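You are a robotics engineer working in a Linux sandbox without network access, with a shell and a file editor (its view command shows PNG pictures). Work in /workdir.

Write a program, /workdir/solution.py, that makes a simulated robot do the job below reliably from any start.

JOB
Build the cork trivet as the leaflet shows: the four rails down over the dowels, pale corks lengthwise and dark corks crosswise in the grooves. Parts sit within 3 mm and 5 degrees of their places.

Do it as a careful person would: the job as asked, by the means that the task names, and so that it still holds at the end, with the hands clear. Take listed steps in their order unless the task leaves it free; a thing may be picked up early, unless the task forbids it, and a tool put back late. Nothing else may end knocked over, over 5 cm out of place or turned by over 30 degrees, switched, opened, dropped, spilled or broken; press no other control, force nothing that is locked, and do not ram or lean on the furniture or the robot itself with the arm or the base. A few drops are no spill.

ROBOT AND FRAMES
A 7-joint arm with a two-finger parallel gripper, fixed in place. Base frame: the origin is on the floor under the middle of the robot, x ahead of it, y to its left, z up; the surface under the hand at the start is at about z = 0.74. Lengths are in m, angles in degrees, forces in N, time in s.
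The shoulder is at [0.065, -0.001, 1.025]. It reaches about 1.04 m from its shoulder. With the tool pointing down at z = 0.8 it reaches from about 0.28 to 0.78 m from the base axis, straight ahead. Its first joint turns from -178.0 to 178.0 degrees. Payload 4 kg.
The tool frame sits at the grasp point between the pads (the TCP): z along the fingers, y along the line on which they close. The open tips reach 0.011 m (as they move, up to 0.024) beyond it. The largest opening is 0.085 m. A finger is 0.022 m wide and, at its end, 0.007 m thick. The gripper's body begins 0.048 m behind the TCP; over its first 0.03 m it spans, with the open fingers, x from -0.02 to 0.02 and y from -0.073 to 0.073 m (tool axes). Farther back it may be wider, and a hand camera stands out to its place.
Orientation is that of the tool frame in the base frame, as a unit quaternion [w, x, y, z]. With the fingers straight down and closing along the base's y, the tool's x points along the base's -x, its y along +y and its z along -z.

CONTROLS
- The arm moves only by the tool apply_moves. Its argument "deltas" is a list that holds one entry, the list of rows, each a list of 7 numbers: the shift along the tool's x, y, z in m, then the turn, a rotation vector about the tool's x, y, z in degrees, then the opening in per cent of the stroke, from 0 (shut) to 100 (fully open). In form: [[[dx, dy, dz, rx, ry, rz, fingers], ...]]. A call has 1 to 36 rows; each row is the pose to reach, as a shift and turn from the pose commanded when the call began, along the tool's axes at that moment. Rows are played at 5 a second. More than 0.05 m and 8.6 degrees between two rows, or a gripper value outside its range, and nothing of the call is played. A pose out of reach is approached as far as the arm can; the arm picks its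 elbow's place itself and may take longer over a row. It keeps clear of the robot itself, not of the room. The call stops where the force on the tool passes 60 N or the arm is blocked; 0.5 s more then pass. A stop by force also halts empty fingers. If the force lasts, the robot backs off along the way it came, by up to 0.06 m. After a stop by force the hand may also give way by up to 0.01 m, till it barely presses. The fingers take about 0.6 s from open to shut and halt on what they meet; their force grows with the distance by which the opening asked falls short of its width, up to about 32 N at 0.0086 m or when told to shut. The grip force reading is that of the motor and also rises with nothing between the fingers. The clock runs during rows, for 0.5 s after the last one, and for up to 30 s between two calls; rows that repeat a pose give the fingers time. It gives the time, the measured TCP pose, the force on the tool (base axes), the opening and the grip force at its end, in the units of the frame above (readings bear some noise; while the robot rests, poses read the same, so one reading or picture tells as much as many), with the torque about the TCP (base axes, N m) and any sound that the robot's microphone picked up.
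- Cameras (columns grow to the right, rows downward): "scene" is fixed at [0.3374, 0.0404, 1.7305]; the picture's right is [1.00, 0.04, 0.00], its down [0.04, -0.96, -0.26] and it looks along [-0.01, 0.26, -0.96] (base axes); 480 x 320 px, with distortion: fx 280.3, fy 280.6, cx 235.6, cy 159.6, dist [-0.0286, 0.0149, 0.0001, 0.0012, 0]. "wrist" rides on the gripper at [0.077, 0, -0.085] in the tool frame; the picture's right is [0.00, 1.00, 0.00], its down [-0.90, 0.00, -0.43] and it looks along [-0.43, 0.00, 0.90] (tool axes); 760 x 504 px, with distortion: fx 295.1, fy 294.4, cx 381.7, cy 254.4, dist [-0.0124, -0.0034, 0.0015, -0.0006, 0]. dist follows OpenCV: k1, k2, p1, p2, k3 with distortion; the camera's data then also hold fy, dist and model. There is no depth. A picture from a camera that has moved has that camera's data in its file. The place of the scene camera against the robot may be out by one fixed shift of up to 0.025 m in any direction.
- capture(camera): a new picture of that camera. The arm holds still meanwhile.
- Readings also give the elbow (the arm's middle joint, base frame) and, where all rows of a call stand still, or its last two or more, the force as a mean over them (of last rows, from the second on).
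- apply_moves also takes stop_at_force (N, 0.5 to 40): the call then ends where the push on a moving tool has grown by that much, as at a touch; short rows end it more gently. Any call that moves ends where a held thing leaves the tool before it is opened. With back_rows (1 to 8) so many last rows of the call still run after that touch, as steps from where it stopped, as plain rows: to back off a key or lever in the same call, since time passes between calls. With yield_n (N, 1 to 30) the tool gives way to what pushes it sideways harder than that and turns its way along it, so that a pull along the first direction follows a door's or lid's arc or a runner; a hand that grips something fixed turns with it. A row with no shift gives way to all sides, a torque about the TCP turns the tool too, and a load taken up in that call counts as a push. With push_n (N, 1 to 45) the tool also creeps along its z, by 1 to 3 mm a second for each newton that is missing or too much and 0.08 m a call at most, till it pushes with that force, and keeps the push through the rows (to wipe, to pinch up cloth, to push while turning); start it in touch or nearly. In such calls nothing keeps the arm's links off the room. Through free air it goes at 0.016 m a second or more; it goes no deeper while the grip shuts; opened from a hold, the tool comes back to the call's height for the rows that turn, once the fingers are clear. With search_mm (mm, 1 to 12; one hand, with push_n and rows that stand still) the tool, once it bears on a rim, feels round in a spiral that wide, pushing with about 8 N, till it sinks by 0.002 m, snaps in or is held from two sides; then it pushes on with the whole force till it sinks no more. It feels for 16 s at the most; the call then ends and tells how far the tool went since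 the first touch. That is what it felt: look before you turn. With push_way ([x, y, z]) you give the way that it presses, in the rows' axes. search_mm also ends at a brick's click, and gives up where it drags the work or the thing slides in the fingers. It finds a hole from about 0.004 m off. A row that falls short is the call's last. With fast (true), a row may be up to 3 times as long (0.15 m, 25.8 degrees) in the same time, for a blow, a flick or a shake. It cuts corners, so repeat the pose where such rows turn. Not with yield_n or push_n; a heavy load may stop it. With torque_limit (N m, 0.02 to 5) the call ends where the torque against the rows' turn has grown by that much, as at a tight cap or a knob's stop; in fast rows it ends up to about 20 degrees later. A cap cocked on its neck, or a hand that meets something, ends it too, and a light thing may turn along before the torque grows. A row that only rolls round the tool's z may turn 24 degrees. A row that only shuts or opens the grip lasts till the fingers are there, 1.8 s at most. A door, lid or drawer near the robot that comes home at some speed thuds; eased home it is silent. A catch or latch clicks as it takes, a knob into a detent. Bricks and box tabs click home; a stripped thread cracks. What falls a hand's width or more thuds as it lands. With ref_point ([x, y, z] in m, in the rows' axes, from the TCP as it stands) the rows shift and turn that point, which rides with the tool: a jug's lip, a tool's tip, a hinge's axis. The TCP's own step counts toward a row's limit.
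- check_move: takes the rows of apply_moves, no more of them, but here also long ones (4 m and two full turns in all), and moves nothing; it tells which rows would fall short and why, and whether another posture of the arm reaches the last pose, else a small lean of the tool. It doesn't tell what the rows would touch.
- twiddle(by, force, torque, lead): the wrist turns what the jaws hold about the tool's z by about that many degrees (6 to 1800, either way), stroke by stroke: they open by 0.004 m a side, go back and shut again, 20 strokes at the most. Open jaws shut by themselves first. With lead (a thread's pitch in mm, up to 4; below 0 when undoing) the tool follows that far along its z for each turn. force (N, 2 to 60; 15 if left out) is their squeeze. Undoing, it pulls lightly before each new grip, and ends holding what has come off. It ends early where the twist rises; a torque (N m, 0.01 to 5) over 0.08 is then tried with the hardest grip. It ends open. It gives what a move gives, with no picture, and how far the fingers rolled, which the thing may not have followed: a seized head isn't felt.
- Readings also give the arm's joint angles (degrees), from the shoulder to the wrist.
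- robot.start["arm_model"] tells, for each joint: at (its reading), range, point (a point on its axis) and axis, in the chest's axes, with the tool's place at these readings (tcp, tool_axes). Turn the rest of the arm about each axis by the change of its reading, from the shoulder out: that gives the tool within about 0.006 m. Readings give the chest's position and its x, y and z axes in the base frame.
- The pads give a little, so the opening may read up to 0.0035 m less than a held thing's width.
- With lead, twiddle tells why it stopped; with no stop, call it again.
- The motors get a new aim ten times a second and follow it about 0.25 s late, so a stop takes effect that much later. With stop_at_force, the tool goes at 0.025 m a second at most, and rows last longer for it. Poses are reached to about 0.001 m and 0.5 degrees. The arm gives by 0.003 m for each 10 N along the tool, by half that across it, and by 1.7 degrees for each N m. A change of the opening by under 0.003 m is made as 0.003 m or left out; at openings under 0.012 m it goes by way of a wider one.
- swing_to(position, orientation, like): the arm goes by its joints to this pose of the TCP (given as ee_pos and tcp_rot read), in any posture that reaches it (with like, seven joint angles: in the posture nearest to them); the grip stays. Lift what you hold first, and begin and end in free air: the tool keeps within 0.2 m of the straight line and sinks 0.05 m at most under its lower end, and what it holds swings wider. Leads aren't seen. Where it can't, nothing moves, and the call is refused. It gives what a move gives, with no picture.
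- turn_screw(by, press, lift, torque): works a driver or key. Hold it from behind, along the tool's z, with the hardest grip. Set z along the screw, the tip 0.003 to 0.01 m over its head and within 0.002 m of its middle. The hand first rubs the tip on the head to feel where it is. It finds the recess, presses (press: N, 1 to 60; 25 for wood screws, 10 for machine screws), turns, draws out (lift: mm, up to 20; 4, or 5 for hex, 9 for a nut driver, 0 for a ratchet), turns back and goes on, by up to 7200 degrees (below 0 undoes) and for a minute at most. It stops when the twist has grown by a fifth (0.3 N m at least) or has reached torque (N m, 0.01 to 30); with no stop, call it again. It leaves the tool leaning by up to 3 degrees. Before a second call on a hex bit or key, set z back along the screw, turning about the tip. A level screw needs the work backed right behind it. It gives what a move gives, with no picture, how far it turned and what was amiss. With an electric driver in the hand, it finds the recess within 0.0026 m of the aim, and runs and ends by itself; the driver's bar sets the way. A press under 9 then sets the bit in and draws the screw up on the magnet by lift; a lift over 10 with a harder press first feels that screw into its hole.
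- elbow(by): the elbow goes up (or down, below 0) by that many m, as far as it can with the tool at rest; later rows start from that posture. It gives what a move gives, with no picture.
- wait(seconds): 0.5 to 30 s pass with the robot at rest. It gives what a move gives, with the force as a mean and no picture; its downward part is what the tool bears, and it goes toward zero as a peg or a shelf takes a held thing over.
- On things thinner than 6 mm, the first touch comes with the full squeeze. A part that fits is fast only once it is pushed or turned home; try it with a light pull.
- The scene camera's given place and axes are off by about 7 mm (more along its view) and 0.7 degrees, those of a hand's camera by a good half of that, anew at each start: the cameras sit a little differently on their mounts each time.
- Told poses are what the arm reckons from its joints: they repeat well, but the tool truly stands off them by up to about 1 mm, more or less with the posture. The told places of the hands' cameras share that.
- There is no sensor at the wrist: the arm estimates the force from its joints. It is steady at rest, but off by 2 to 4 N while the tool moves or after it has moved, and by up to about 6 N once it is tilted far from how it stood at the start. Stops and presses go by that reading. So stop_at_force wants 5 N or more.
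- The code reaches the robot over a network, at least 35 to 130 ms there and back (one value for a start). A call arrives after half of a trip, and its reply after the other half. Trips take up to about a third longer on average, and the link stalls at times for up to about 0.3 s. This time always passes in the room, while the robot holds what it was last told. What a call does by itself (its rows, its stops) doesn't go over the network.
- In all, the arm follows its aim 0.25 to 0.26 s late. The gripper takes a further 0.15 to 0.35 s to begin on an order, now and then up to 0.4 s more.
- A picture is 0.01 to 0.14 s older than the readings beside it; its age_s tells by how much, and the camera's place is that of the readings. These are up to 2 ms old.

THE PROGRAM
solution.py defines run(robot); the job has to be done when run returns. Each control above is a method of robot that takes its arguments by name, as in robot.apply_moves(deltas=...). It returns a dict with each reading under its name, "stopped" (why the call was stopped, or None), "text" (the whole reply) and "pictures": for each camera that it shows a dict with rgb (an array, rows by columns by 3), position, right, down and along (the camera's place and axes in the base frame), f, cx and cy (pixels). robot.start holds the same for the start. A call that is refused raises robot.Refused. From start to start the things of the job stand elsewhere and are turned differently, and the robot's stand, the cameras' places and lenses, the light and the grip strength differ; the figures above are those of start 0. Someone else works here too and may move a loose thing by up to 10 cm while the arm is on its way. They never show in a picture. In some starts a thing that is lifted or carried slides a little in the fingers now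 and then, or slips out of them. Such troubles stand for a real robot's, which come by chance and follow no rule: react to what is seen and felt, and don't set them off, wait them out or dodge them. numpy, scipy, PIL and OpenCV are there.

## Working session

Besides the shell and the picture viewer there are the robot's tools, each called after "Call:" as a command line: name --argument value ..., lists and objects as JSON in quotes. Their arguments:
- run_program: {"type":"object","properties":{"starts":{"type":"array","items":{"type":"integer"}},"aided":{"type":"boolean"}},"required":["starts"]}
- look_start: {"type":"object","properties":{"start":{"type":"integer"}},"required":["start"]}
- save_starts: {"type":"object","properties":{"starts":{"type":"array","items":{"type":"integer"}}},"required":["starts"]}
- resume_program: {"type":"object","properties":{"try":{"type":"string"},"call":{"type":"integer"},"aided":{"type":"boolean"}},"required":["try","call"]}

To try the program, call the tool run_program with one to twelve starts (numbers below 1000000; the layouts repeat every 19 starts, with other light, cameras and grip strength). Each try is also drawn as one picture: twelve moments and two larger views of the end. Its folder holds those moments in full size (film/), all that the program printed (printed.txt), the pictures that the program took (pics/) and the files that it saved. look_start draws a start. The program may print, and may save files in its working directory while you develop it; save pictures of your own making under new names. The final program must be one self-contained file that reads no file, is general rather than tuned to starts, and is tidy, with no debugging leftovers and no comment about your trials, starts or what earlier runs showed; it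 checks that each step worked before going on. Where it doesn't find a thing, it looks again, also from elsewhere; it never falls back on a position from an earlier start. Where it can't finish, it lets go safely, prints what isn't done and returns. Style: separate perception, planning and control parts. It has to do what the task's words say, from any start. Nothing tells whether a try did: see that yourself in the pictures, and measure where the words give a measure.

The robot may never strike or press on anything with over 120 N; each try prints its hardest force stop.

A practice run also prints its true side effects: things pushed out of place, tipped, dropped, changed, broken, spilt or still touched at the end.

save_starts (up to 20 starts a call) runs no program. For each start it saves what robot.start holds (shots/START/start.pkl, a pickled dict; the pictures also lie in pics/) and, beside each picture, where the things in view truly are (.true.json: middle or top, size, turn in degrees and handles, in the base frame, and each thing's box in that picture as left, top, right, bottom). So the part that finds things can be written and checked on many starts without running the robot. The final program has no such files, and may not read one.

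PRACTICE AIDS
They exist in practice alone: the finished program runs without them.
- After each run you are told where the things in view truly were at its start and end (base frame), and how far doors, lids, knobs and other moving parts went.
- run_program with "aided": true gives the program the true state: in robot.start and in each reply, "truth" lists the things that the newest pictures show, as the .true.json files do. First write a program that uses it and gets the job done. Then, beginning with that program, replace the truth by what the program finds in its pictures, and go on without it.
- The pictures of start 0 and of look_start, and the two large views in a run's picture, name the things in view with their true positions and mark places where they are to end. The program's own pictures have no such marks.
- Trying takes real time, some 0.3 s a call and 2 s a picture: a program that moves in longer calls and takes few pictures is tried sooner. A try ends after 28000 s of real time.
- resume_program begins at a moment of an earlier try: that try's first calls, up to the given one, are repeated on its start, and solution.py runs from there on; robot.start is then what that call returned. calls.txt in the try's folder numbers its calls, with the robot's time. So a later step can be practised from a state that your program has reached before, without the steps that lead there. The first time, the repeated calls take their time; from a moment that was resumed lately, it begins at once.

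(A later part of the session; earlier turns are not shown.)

View /workdir/v/a.png

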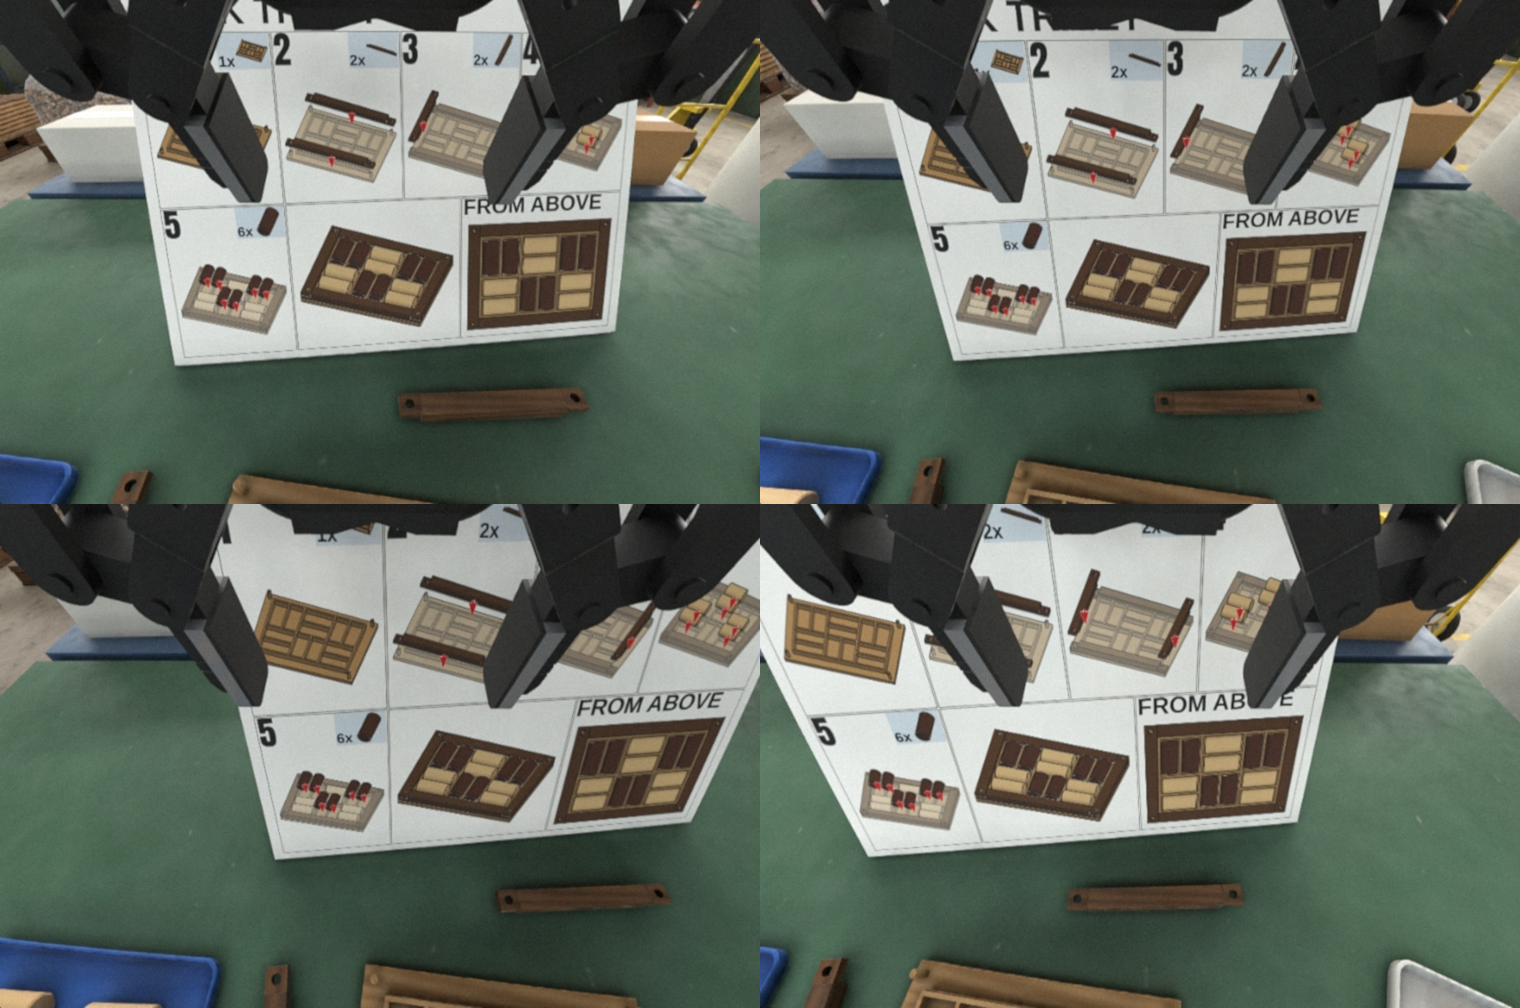

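View /workdir/v/b.png

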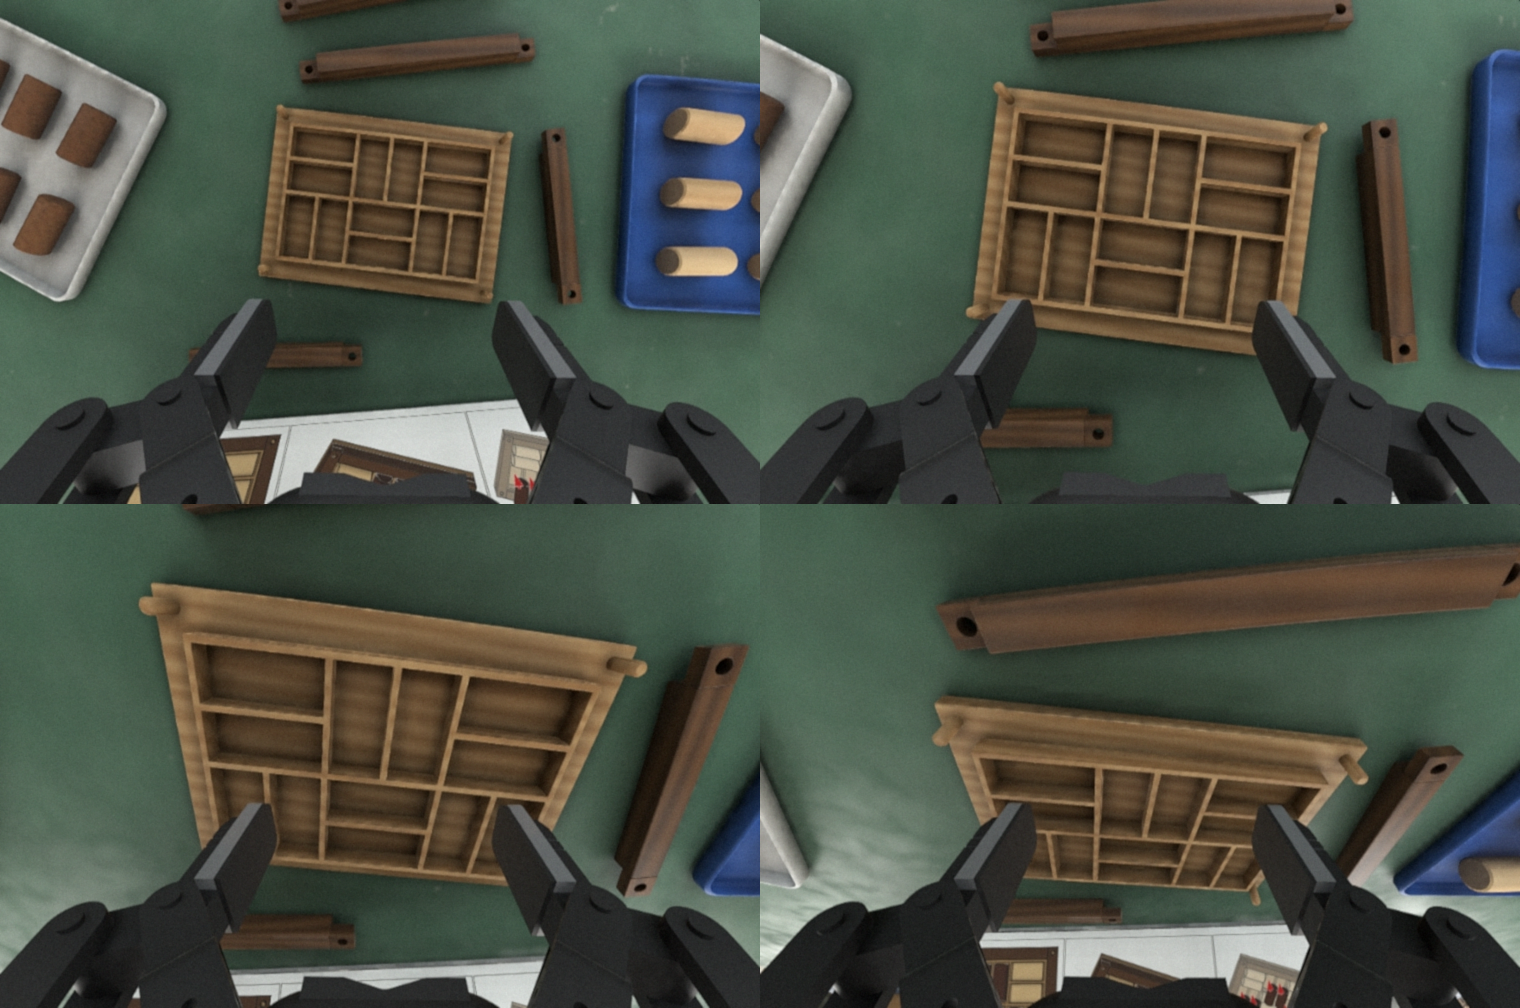

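View /workdir/v/c.png

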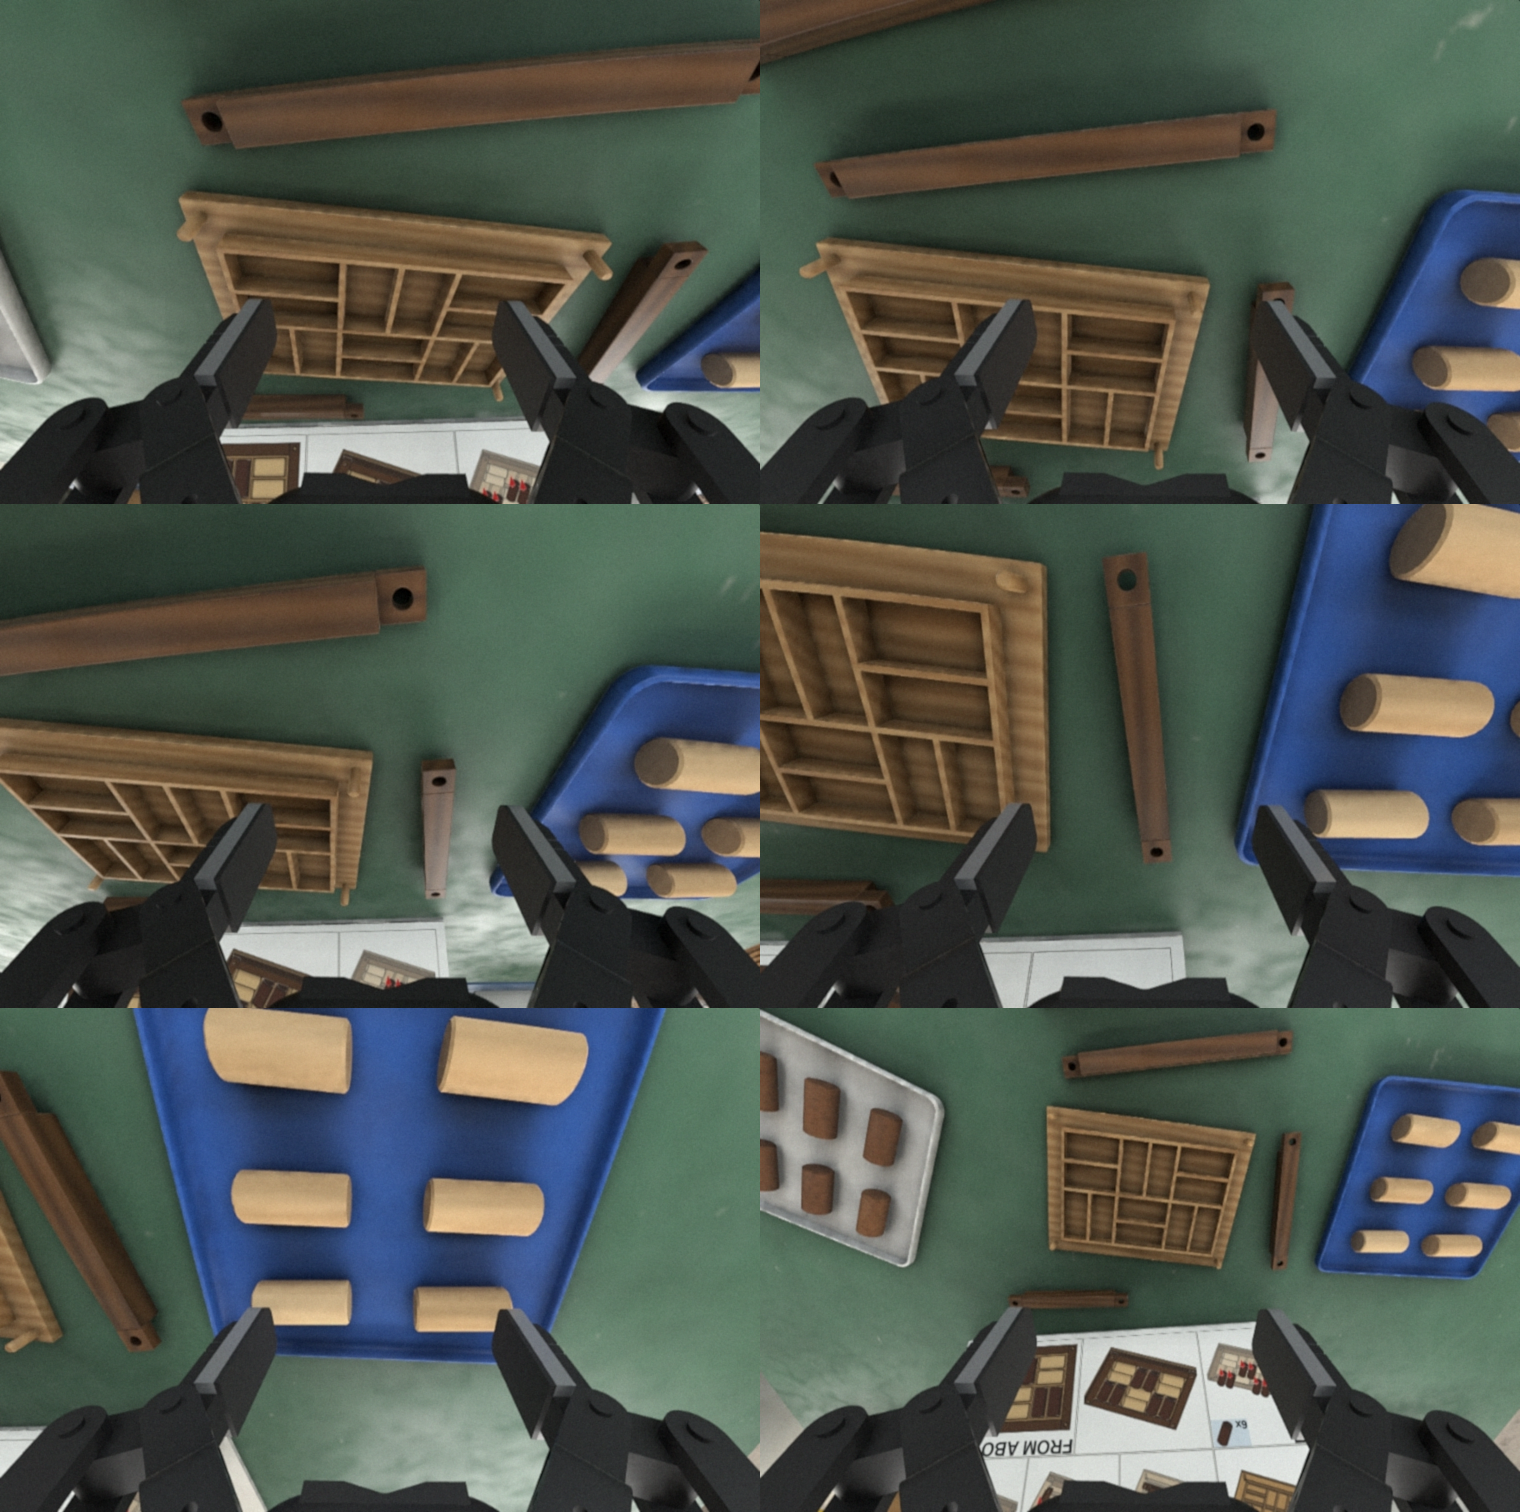

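View /workdir/runs/003_start3/film.png

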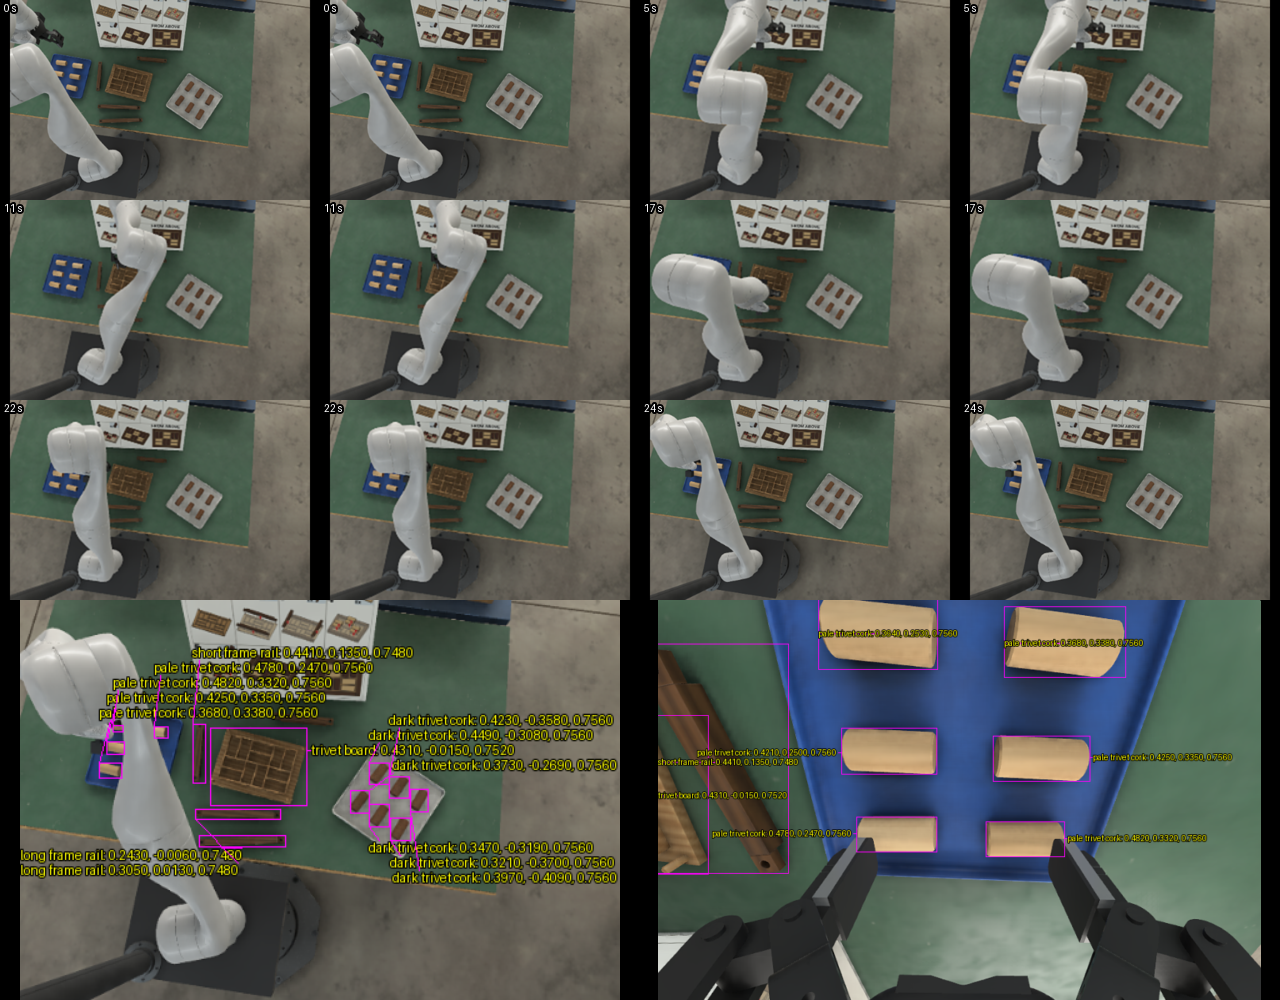

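```bash
cd /workdir/runs/003_start3; python3 -c "
import cv2,numpy as np,pickle
L=lambda n:cv2.imread(n+'.png')
def cr(n,x,y,w=120,h=100,k=5):
    a=L(n)[y:y+h,x:x+w]; a=np.clip((a/255.)**0.7*300,0,255).astype(np.uint8); return cv2.resize(a,None,fx=k,fy=k,interpolation=cv2.INTER_CUBIC)
cv2.imwrite('/workdir/v/a.png',np.vstack([np.hstack([cr('b3',120,65),cr('b3',560,120),cr('b3',640,130)]),np.hstack([cr('b5',160,180),cr('b5',530,210),cr('b5',170,70)]),np.hstack([cr('b8',320,35),cr('b7',340,50),cr('b8',200,40)])]))
for n in 'b0 b1 b2 b3 b4 b5 b6 b7 b8 b9'.split():
    d=pickle.load(open(n+'.pkl','rb')); print(n,d['st']['ee_pos'],d['st']['tcp_rot'],d['st']['joint angles'],d['st']['stopped'],d['pic']['position'])
print(pickle.load(open('b5.pkl','rb'))['st']['text'])
print(pickle.load(open('b4.pkl','rb'))['st']['text'])
import glob
for s in range(19):
    d=pickle.load(open(f'/workdir/shots/{s}/start.pkl','rb'))['pictures']['wrist']; print(s,d['f'],d['fy'],d['cx'],d['cy'],d['dist'])
"
```

```text
b0 [0.43, -0.0146, 0.9804] [0.0, 0.0, 1.0, 0.001] [-22.5, 14.3, -24.7, 104.4, 6.5, 62.7, 175.5] None [ 0.3528 -0.0149  1.0641]
b1 [0.5004, -0.0148, 0.8992] [-0.215, 0.002, 0.977, -0.002] [-20.0, 49.8, -37.6, 72.9, 22.6, 90.7, 162.0] None [ 0.4656 -0.0146  1.0074]
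b2 [0.4791, -0.0149, 0.8285] [-0.217, -0.002, 0.976, -0.002] [-20.9, 53.4, -36.4, 81.6, 25.1, 80.0, 160.0] None [ 0.4451 -0.015   0.9372]
b3 [0.4306, -0.014, 0.801] [0.002, 0.001, 1.0, 0.001] [-30.4, 38.2, -39.8, 118.8, 40.8, 37.2, 142.6] None [ 0.3531 -0.0145  0.885 ]
b4 [0.3712, -0.0153, 0.8005] [0.129, 0.0, 0.992, 0.002] [3.1, 24.3, 9.6, 145.0, 56.0, -6.6, 128.6] None [ 0.2748 -0.0158  0.8622]
b5 [0.3714, -0.0173, 0.8004] [0.129, 0.0, 0.992, 0.002] [0.7, 24.2, 7.1, 144.8, 51.4, -5.8, 133.6] None [ 0.2752 -0.0179  0.8619]
b6 [0.3592, 0.0598, 0.8002] [0.002, 0.002, 1.0, -0.002] [-9.3, 29.7, -27.3, 130.9, 32.4, 25.6, 135.3] None [0.2819 0.0596 0.8838]
b7 [0.3605, 0.0996, 0.8] [0.14, 0.0, 0.99, 0.003] [43.0, 25.9, 24.4, 145.0, 48.7, -6.2, 108.7] None [0.2627 0.0991 0.8596]
b8 [0.4599, 0.1352, 0.8003] [0.0, -0.002, 1.0, -0.004] [0.0, 39.0, -27.6, 109.0, 28.3, 39.0, 135.3] None [0.3823 0.1353 0.884 ]
b9 [0.4606, 0.2896, 0.8099] [0.001, 0.003, 1.0, -0.002] [18.7, 44.4, -28.0, 94.0, 26.4, 48.3, 121.8] None [0.3827 0.2911 0.8942]
t: 16.6
ee_pos: [0.3714, -0.0173, 0.8004]
tcp_rot: [0.129, 0.0, 0.992, 0.002]
ft_force: [0.9, -0.3, 0.8]
ft_torque: [-0.01, 0.11, -0.01]
grip_width: 0.0851
grip_force: 0.1
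joint angles: [0.7, 24.2, 7.1, 144.8, 51.4, -5.8, 133.6]
elbow: [0.233, -0.0029, 1.408]
out of reach, approached as far as the arm can: row 1 (row 1: joint 4 at its end (1 is at the shoulder); short by 0.035 m and 3.0 degrees)
joints allow a turn about the tool's z of: [360.0, -70.0]
chest position: [-0.0, -0.0001, 1.0249]
chest axes: [[1.0, 0.0, 0.0], [0.0, 1.0, 0.0], [0.0, 0.0, 1.0]]
t: 15.4
ee_pos: [0.3712, -0.0153, 0.8005]
tcp_rot: [0.129, 0.0, 0.992, 0.002]
ft_force: [0.9, -1.0, 1.2]
ft_torque: [0.1, 0.17, -0.01]
grip_width: 0.0851
grip_force: 0.2
joint angles: [3.1, 24.3, 9.6, 145.0, 56.0, -6.6, 128.6]
elbow: [0.2342, 0.004, 1.408]
out of reach, approached as far as the arm can: row 3 (row 3: joint 4 at its end (1 is at the shoulder); short by 0.016 m and 4.0 degrees)
joints allow a turn about the tool's z of: [360.0, -70.0]
chest position: [-0.0, -0.0001, 1.0249]
chest axes: [[1.0, 0.0, 0.0], [0.0, 1.0, 0.0], [0.0, 0.0, 1.0]]
0 295.1 294.4 381.7 254.4 [-0.0124 -0.0034  0.0015 -0.0006  0.    ]
1 295.1 294.4 381.7 254.4 [-0.0124 -0.0034  0.0015 -0.0006  0.    ]
2 295.1 294.4 381.7 254.4 [-0.0124 -0.0034  0.0015 -0.0006  0.    ]
3 295.1 294.4 381.7 254.4 [-0.0124 -0.0034  0.0015 -0.0006  0.    ]
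4 295.1 294.4 381.7 254.4 [-0.0124 -0.0034  0.0015 -0.0006  0.    ]
5 295.1 294.4 381.7 254.4 [-0.0124 -0.0034  0.0015 -0.0006  0.    ]
6 295.1 294.4 381.7 254.4 [-0.0124 -0.0034  0.0015 -0.0006  0.    ]
7 295.1 294.4 381.7 254.4 [-0.0124 -0.0034  0.0015 -0.0006  0.    ]
8 295.1 294.4 381.7 254.4 [-0.0124 -0.0034  0.0015 -0.0006  0.    ]
9 295.1 294.4 381.7 254.4 [-0.0124 -0.0034  0.0015 -0.0006  0.    ]
10 295.1 294.4 381.7 254.4 [-0.0124 -0.0034  0.0015 -0.0006  0.    ]
11 295.1 294.4 381.7 254.4 [-0.0124 -0.0034  0.0015 -0.0006  0.    ]
12 295.1 294.4 381.7 254.4 [-0.0124 -0.0034  0.0015 -0.0006  0.    ]
13 295.1 294.4 381.7 254.4 [-0.0124 -0.0034  0.0015 -0.0006  0.    ]
14 295.1 294.4 381.7 254.4 [-0.0124 -0.0034  0.0015 -0.0006  0.    ]
15 295.1 294.4 381.7 254.4 [-0.0124 -0.0034  0.0015 -0.0006  0.    ]
16 295.1 294.4 381.7 254.4 [-0.0124 -0.0034  0.0015 -0.0006  0.    ]
17 295.1 294.4 381.7 254.4 [-0.0124 -0.0034  0.0015 -0.0006  0.    ]
18 295.1 294.4 381.7 254.4 [-0.0124 -0.0034  0.0015 -0.0006  0.    ]
```

View /workdir/v/a.png

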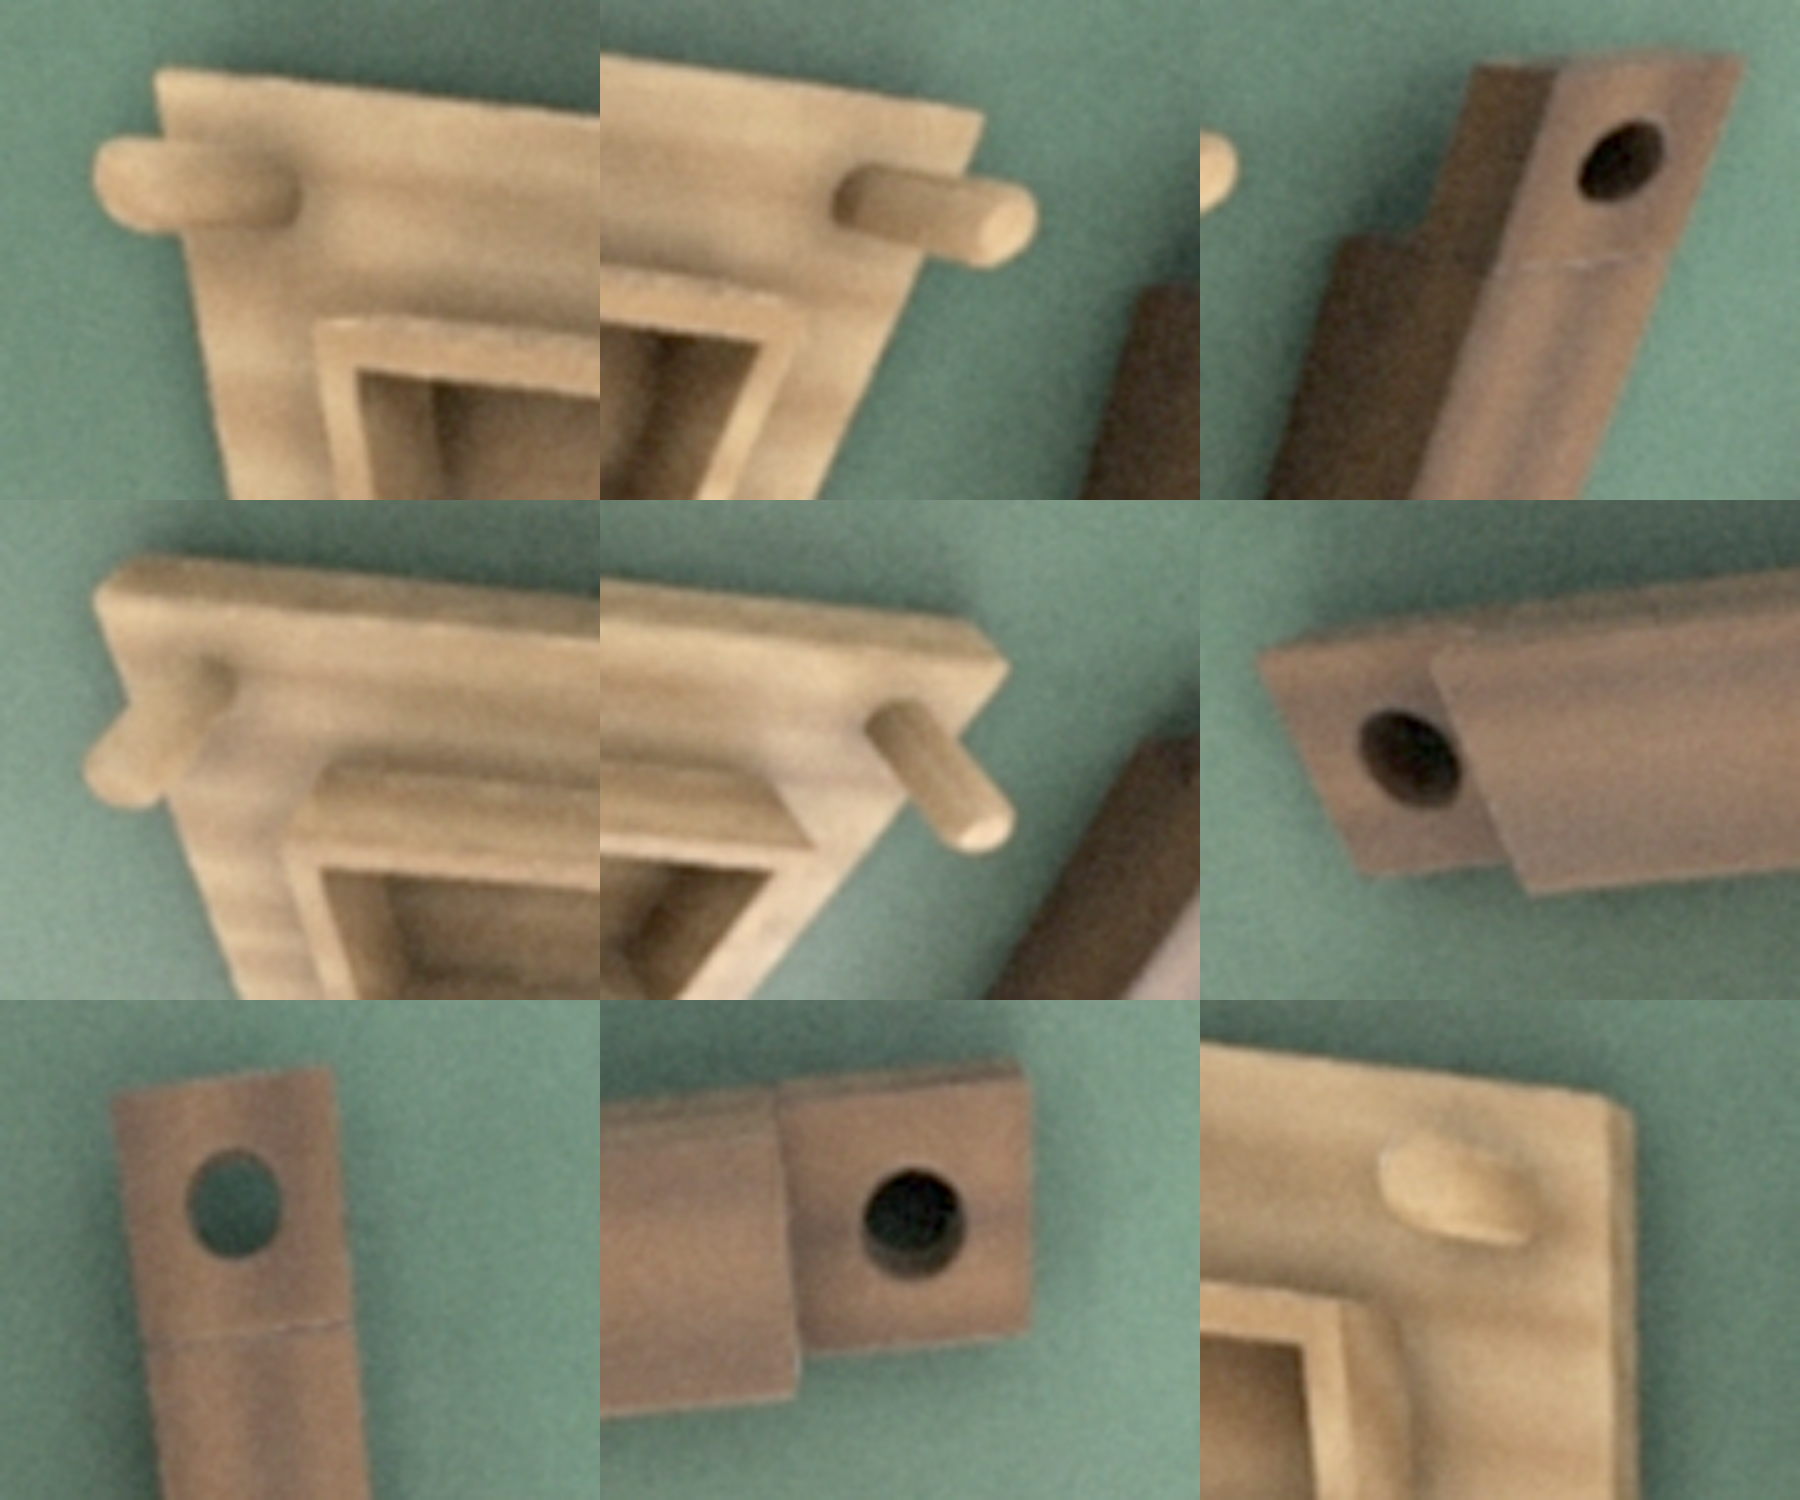

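```bash
cd /workdir; cat > dev/lib0.py <<'EOF'
import numpy as np, cv2, pickle, math
from scipy.spatial.transform import Rotation as Rot, Slerp
def quat_R(q): return Rot.from_quat([q[1],q[2],q[3],q[0]]).as_matrix()
def R_quat(R):
    q=Rot.from_matrix(R).as_quat(); return [float(q[3]),float(q[0]),float(q[1]),float(q[2])]
def down_R(yaw,pitch=0,roll=0):
    R0=np.array([[-1,0,0],[0,1,0],[0,0,-1.]])
    return Rot.from_euler('z',yaw,degrees=True).as_matrix()@Rot.from_euler('y',-pitch,degrees=True).as_matrix()@Rot.from_euler('x',roll,degrees=True).as_matrix()@R0
class Arm:
    def __init__(s,robot):
        s.r=robot; s.st=robot.start; s.open=100; s.n=0
    @property
    def p(s): return np.array(s.st['ee_pos'])
    @property
    def R(s): return quat_R(s.st['tcp_rot'])
    def go(s,p,R=None,open=None,step=0.04,hold=1,**kw):
        if open is not None: s.open=open
        if R is None: R=s.R
        while True:
            p0,R0=s.p,s.R
            d=R0.T@(np.array(p)-p0); rv=Rot.from_matrix(R0.T@R).as_rotvec(degrees=True)
            n=max(1,int(math.ceil(max(np.linalg.norm(d)/step,np.linalg.norm(rv)/8))))
            rows=[[*map(float,d*i/n),*map(float,rv*i/n),s.open] for i in range(1,n+1)]
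            rows+=[rows[-1]]*hold
            s.st=s.r.apply_moves(deltas=[rows[:36]],**kw)
            if 'out of reach' in s.st['text'] or s.st['stopped']: print('!!',s.st['text'])
            if len(rows)<=36 or s.st['stopped']: return s.st
    def rel(s,d,rv=(0,0,0),**kw):
        s.st=s.r.apply_moves(deltas=[[[*map(float,d),*map(float,rv),s.open]]],**kw); return s.st
    def snap(s,name,cam='wrist'):
        st=s.r.capture(camera=cam); pic=st['pictures'][cam]
        pickle.dump(dict(pic=pic,st={k:v for k,v in s.st.items() if k!='pictures'},truth=st.get('truth')),open(name+'.pkl','wb'))
        return pic
    def show(s,tag=''):
        st=s.st; print(tag,st['t'],st['ee_pos'],st['tcp_rot'],st['joint angles'],st['ft_force'],st['grip_width'],st['grip_force'],st['stopped'])
EOF
cat dev/lib0.py > solution.py; cat >> solution.py <<'EOF'
def run(robot):
    a=Arm(robot)
    B=[t for t in robot.start['truth'] if t['name']=='trivet board'][0]
    c=np.array(B['centre']); c[2]=0.75
    az=math.degrees(math.atan2(c[1],c[0]-0.06))
    k=0
    a.go([c[0],c[1],1.0],down_R(az-60))
    for yaw,pitch,roll,dist in [(-60,-25,0,.25),(-60,-10,0,.17),(-100,-25,0,.16),(-100,0,0,.17),(-140,-25,15,.18),(-180,-25,0,.22),(-180,-10,0,.16),(-220,-25,-15,.18),(-270,-25,0,.16),(-270,0,0,.18),(-300,-10,0,.2)]:
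        R=down_R(az+yaw,pitch,roll)
        along=R@np.array([-0.43,0,0.9026]); dn=R@np.array([-0.9026,0,-0.43])
        cam=c-(along-0.25*dn)*dist
        p=cam-R@np.array([0.077,0,-0.085])
        a.go(p,R); a.show('c%d %s'%(k,p.round(4)))
        a.st=robot.wait(seconds=1); a.show('   wait')
        a.snap('c%d'%k); k+=1
    a.go([c[0],c[1],0.85],down_R(az-270),hold=3); a.show()
    for i in range(5): a.rel([0.0003,0,0]); a.show('x')
    for i in range(5): a.rel([-0.0003,0,0]); a.show('-x')
    for i in range(5): a.rel([0,0.0003,0]); a.show('y')
    for i in range(5): a.rel([0,-0.0003,0]); a.show('-y')
    for i in range(5): a.rel([0,0,0],[0,0,0.15]); a.show('r')
    for i in range(5): a.rel([0,0,0],[0,0,-0.15]); a.show('-r')
    for i in range(5): a.rel([0,0,0.003]); a.show('z')
    for o in (80,60,40,20,0):
        a.open=o; a.rel([0,0,0]); a.show('o%d'%o); a.snap('o%d'%o)
    a.snap('s0','scene')
EOF
```

```text
(no output)
```

Call:
run_program --starts '[3,0]' --aided true

```text
start 3: the program ran to its end; ended at 79 s after 81 calls; force stops 0; side effects: none; picture: runs/004_start3/film.png
truly, at the start (base frame, m): trivet board middle [0.431, -0.015, 0.752], turned -97.0 degrees; pale trivet cork middle [0.368, 0.338, 0.756], turned -6.0 degrees; pale trivet cork middle [0.425, 0.335, 0.756], turned -3.0 degrees; pale trivet cork middle [0.482, 0.332, 0.756], turned 0.0 degrees; pale trivet cork middle [0.364, 0.253, 0.756], turned -6.0 degrees; pale trivet cork middle [0.421, 0.25, 0.756], turned -3.0 degrees; pale trivet cork middle [0.478, 0.247, 0.756], turned 0.0 degrees; dark trivet cork middle [0.373, -0.269, 0.756], turned 60.0 degrees; dark trivet cork middle [0.347, -0.319, 0.756], turned 63.0 degrees; dark trivet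 cork middle [0.321, -0.37, 0.756], turned 66.0 degrees; dark trivet cork middle [0.449, -0.308, 0.756], turned 60.0 degrees; dark trivet cork middle [0.423, -0.358, 0.756], turned 63.0 degrees; dark trivet cork middle [0.397, -0.409, 0.756], turned 66.0 degrees; long frame rail middle [0.243, -0.006, 0.748], turned -80.0 degrees; long frame rail middle [0.305, 0.013, 0.748], turned -84.0 degrees; short frame rail middle [0.441, 0.135, 0.748], turned 6.0 degrees
truly, at the end (base frame, m): trivet board middle [0.431, -0.015, 0.752], turned -97.0 degrees; pale trivet cork middle [0.368, 0.338, 0.756], turned -6.0 degrees; pale trivet cork middle [0.425, 0.335, 0.756], turned -3.0 degrees; pale trivet cork middle [0.482, 0.332, 0.756], turned 0.0 degrees; pale trivet cork middle [0.364, 0.253, 0.756], turned -6.0 degrees; pale trivet cork middle [0.421, 0.25, 0.756], turned -3.0 degrees; pale trivet cork middle [0.478, 0.247, 0.756], turned 0.0 degrees; dark trivet cork middle [0.347, -0.319, 0.756], turned 63.0 degrees; dark trivet cork middle [0.321, -0.37, 0.756], turned 66.0 degrees; dark trivet cork middle [0.423, -0.358, 0.756], turned 63.0 degrees; dark trivet cork middle [0.397, -0.409, 0.756], turned 66.0 degrees; long frame rail middle [0.243, -0.006, 0.748], turned -80.0 degrees; long frame rail middle [0.305, 0.013, 0.748], turned -84.0 degrees; short frame rail middle [0.441, 0.135, 0.748], turned 6.0 degrees; short frame rail middle [0.562, -0.108, 0.748], turned 92.0 degrees; leaflet middle [0.711, -0.037, 0.873], turned -85.0 degrees
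.3, 1.1] 0.0851 0.0 None
r 62.9 [0.4311, -0.0151, 0.8497] [0.002, -0.69, 0.724, -0.001] [-43.0, 40.2, -60.6, 115.8, -134.3, -51.7, 44.4] [-0.6, -0.4, 0.8] 0.0851 0.0 None
r 63.8 [0.4311, -0.0151, 0.8497] [0.002, -0.69, 0.724, -0.001] [-43.0, 40.2, -60.6, 115.8, -134.3, -51.7, 44.4] [-0.6, -0.3, 1.0] 0.0851 0.3 None
-r 64.6 [0.4311, -0.0151, 0.8497] [0.002, -0.69, 0.724, -0.001] [-43.0, 40.2, -60.6, 115.8, -134.3, -51.7, 44.4] [-0.3, -0.3, 1.1] 0.0851 0.1 None
-r 65.4 [0.4311, -0.0151, 0.8497] [0.002, -0.69, 0.724, -0.001] [-43.0, 40.2, -60.6, 115.8, -134.3, -51.7, 44.4] [-0.5, -0.2, 1.0] 0.0851 0.0 None
-r 66.2 [0.4311, -0.0151, 0.8497] [0.002, -0.69, 0.724, -0.001] [-43.0, 40.2, -60.6, 115.8, -134.3, -51.7, 44.4] [-0.1, -0.3, 0.9] 0.0851 0.1 None
-r 67.0 [0.4311, -0.0152, 0.8497] [0.002, -0.69, 0.724, -0.001] [-43.0, 40.2, -60.6, 115.8, -134.3, -51.7, 44.4] [-0.3, -0.5, 1.1] 0.0851 0.0 None
-r 67.8 [0.4311, -0.0152, 0.8497] [0.002, -0.693, 0.72, -0.001] [-43.1, 40.3, -60.8, 115.8, -134.2, -51.7, 44.8] [-0.4, -0.3, 1.0] 0.0851 0.1 None
z 68.6 [0.4309, -0.015, 0.8462] [0.002, -0.693, 0.721, 0.001] [-42.8, 40.6, -60.3, 116.0, -133.8, -51.3, 44.4] [-0.3, 0.4, 1.5] 0.0851 0.2 None
z 69.4 [0.4309, -0.015, 0.8429] [0.001, -0.693, 0.721, 0.0] [-42.5, 40.9, -59.9, 116.2, -133.3, -50.9, 44.1] [-0.3, -0.2, 1.6] 0.0851 0.0 None
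z 70.2 [0.4308, -0.0154, 0.8409] [0.001, -0.693, 0.72, 0.0] [-42.4, 41.1, -59.6, 116.4, -133.0, -50.6, 43.8] [0.0, 0.2, 1.1] 0.0851 0.1 None
z 71.0 [0.4312, -0.0153, 0.8374] [0.002, -0.693, 0.72, 0.001] [-42.1, 41.4, -59.1, 116.5, -132.5, -50.1, 43.5] [-0.3, 0.2, 1.4] 0.0851 0.1 None
z 71.8 [0.4311, -0.0152, 0.8344] [0.002, -0.693, 0.721, 0.001] [-41.8, 41.7, -58.7, 116.7, -132.0, -49.7, 43.1] [-0.1, 0.2, 1.2] 0.0851 0.1 None
o80 73.0 [0.4311, -0.0152, 0.8345] [0.002, -0.693, 0.721, 0.001] [-41.8, 41.7, -58.7, 116.7, -132.0, -49.7, 43.1] [-0.2, 0.2, 1.2] 0.0678 0.0 None
o60 74.4 [0.4311, -0.0152, 0.8345] [0.002, -0.693, 0.721, 0.001] [-41.8, 41.7, -58.7, 116.7, -132.0, -49.7, 43.1] [0.0, 0.1, 0.9] 0.0512 0.0 None
o40 75.7 [0.4311, -0.0152, 0.8345] [0.002, -0.693, 0.721, 0.001] [-41.8, 41.7, -58.7, 116.7, -132.0, -49.7, 43.1] [-0.2, 0.2, 0.9] 0.0339 0.1 None
o20 77.0 [0.4311, -0.0152, 0.8345] [0.002, -0.693, 0.721, 0.001] [-41.8, 41.7, -58.7, 116.7, -132.0, -49.7, 43.1] [-0.3, 0.3, 1.1] 0.0173 0.0 None
o0 78.4 [0.4311, -0.0152, 0.8345] [0.002, -0.693, 0.721, 0.001] [-41.8, 41.7, -58.7, 116.7, -132.0, -49.7, 43.1] [-0.2, 0.2, 1.1] 0.0 28.1 None

start 0: the program ran to its end; ended at 76 s after 81 calls; force stops 0; side effects: none; picture: runs/004_start0/film.png
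truly, at the start (base frame, m): trivet board middle [0.347, 0.417, 0.752], turned -45.0 degrees; pale trivet cork middle [-0.012, 0.553, 0.756], turned 60.0 degrees; pale trivet cork middle [0.014, 0.604, 0.756], turned 63.0 degrees; pale trivet cork middle [0.04, 0.655, 0.756], turned 66.0 degrees; pale trivet cork middle [0.064, 0.514, 0.756], turned 60.0 degrees; pale trivet cork middle [0.09, 0.565, 0.756], turned 63.0 degrees; pale trivet cork middle [0.115, 0.616, 0.756], turned 66.0 degrees; dark trivet cork middle [0.42, 0.136, 0.756], turned 148.0 degrees; dark trivet cork middle [0.469, 0.109, 0.756], turned 151.0 degrees; dark trivet cork middle [0.519, 0.081, 0.756], turned 154.0 degrees; dark trivet cork middle [0.461, 0.211, 0.756], turned 148.0 degrees; dark trivet cork middle [0.511, 0.183, 0.756], turned 151.0 degrees; dark trivet cork middle [0.56, 0.155, 0.756], turned 154.0 degrees; long frame rail middle [0.231, 0.279, 0.748], turned -33.0 degrees; long frame rail middle [0.256, 0.355, 0.748], turned -42.0 degrees; short frame rail middle [0.307, 0.585, 0.748], turned 62.0 degrees
truly, at the end (base frame, m): trivet board middle [0.347, 0.417, 0.752], turned -45.0 degrees; pale trivet cork middle [-0.012, 0.553, 0.756], turned 60.0 degrees; pale trivet cork middle [0.014, 0.604, 0.756], turned 63.0 degrees; pale trivet cork middle [0.04, 0.655, 0.756], turned 66.0 degrees; pale trivet cork middle [0.064, 0.514, 0.756], turned 60.0 degrees; pale trivet cork middle [0.09, 0.565, 0.756], turned 63.0 degrees; pale trivet cork middle [0.115, 0.616, 0.756], turned 66.0 degrees; dark trivet cork middle [0.42, 0.136, 0.756], turned 148.0 degrees; dark trivet cork middle [0.469, 0.109, 0.756], turned 151.0 degrees; dark trivet cork middle [0.519, 0.081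, 0.756], turned 154.0 degrees; dark trivet cork middle [0.461, 0.211, 0.756], turned 148.0 degrees; dark trivet cork middle [0.511, 0.183, 0.756], turned 151.0 degrees; dark trivet cork middle [0.56, 0.155, 0.756], turned 154.0 degrees; long frame rail middle [0.231, 0.279, 0.748], turned -33.0 degrees; long frame rail middle [0.256, 0.355, 0.748], turned -42.0 degrees; short frame rail middle [0.307, 0.585, 0.748], turned 62.0 degrees
, 88.9, -143.7, -59.8, 60.6] [-0.6, 0.3, -0.7] 0.0852 0.0 None
r 60.9 [0.3474, 0.4167, 0.8501] [0.003, 0.954, -0.301, -0.001] [30.0, 46.9, -44.6, 88.9, -143.7, -59.8, 60.6] [-0.6, 0.3, -0.6] 0.0852 0.0 None
r 61.7 [0.3474, 0.4167, 0.8501] [0.003, 0.954, -0.301, -0.001] [30.0, 46.9, -44.6, 88.9, -143.7, -59.8, 60.6] [-0.6, 0.3, -0.7] 0.0852 0.2 None
-r 62.4 [0.3474, 0.4167, 0.85] [0.003, 0.954, -0.301, -0.001] [30.0, 46.9, -44.6, 88.9, -143.7, -59.8, 60.6] [-0.5, 0.3, -0.7] 0.0852 0.0 None
-r 63.2 [0.3474, 0.4167, 0.8501] [0.003, 0.954, -0.301, -0.001] [30.0, 46.9, -44.6, 88.9, -143.7, -59.8, 60.6] [-0.6, 0.3, -0.7] 0.0852 0.1 None
-r 63.9 [0.3474, 0.4167, 0.8501] [0.003, 0.954, -0.301, -0.001] [30.0, 46.9, -44.6, 88.9, -143.7, -59.8, 60.6] [-0.6, 0.3, -0.7] 0.0852 0.1 None
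-r 64.7 [0.3475, 0.4167, 0.8501] [0.002, 0.955, -0.296, -0.001] [29.9, 46.9, -44.7, 88.9, -143.6, -59.9, 61.0] [-0.4, -0.4, 0.2] 0.0852 0.0 None
-r 65.4 [0.3474, 0.4167, 0.85] [0.002, 0.955, -0.296, -0.001] [29.9, 46.9, -44.7, 88.9, -143.6, -59.9, 61.0] [-0.5, -0.4, 0.2] 0.0852 0.0 None
z 66.2 [0.3475, 0.4166, 0.8469] [0.002, 0.955, -0.296, -0.001] [30.0, 47.2, -44.6, 89.1, -143.3, -59.5, 60.8] [0.1, 0.2, 1.3] 0.0852 0.0 None
z 66.9 [0.3473, 0.4168, 0.844] [0.002, 0.955, -0.296, -0.001] [30.1, 47.4, -44.4, 89.3, -143.1, -59.1, 60.6] [-0.3, -0.2, 0.9] 0.0852 0.1 None
z 67.7 [0.3476, 0.4169, 0.8408] [0.002, 0.955, -0.296, -0.001] [30.2, 47.7, -44.3, 89.4, -142.9, -58.7, 60.5] [0.0, 1.1, 1.1] 0.0852 0.0 None
z 68.5 [0.3476, 0.4168, 0.8384] [0.002, 0.955, -0.296, -0.001] [30.2, 47.9, -44.2, 89.5, -142.7, -58.5, 60.3] [0.6, 1.2, 1.7] 0.0852 0.0 None
z 69.3 [0.3475, 0.4169, 0.8349] [0.002, 0.955, -0.296, -0.001] [30.3, 48.2, -44.0, 89.7, -142.5, -58.1, 60.1] [-0.3, 0.8, 2.7] 0.0852 0.1 None
o80 70.7 [0.3476, 0.4169, 0.835] [0.002, 0.955, -0.296, -0.001] [30.3, 48.2, -44.0, 89.7, -142.5, -58.1, 60.1] [-0.2, 0.8, 2.7] 0.068 0.2 None
o60 71.9 [0.3476, 0.4169, 0.835] [0.002, 0.955, -0.296, -0.001] [30.3, 48.2, -44.0, 89.7, -142.5, -58.1, 60.1] [-0.2, 0.8, 2.7] 0.0512 0.0 None
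o40 73.1 [0.3476, 0.4169, 0.835] [0.002, 0.955, -0.296, -0.001] [30.3, 48.2, -44.0, 89.7, -142.5, -58.1, 60.1] [-0.2, 0.8, 2.8] 0.0343 0.0 None
o20 74.3 [0.3476, 0.4169, 0.835] [0.002, 0.955, -0.296, -0.001] [30.3, 48.2, -44.0, 89.7, -142.5, -58.1, 60.1] [-0.2, 0.7, 2.7] 0.0172 0.1 None
o0 75.5 [0.3476, 0.4169, 0.835] [0.002, 0.955, -0.296, -0.001] [30.3, 48.2, -44.0, 89.7, -142.5, -58.1, 60.1] [-0.2, 0.8, 2.8] 0.0 23.4 None
```

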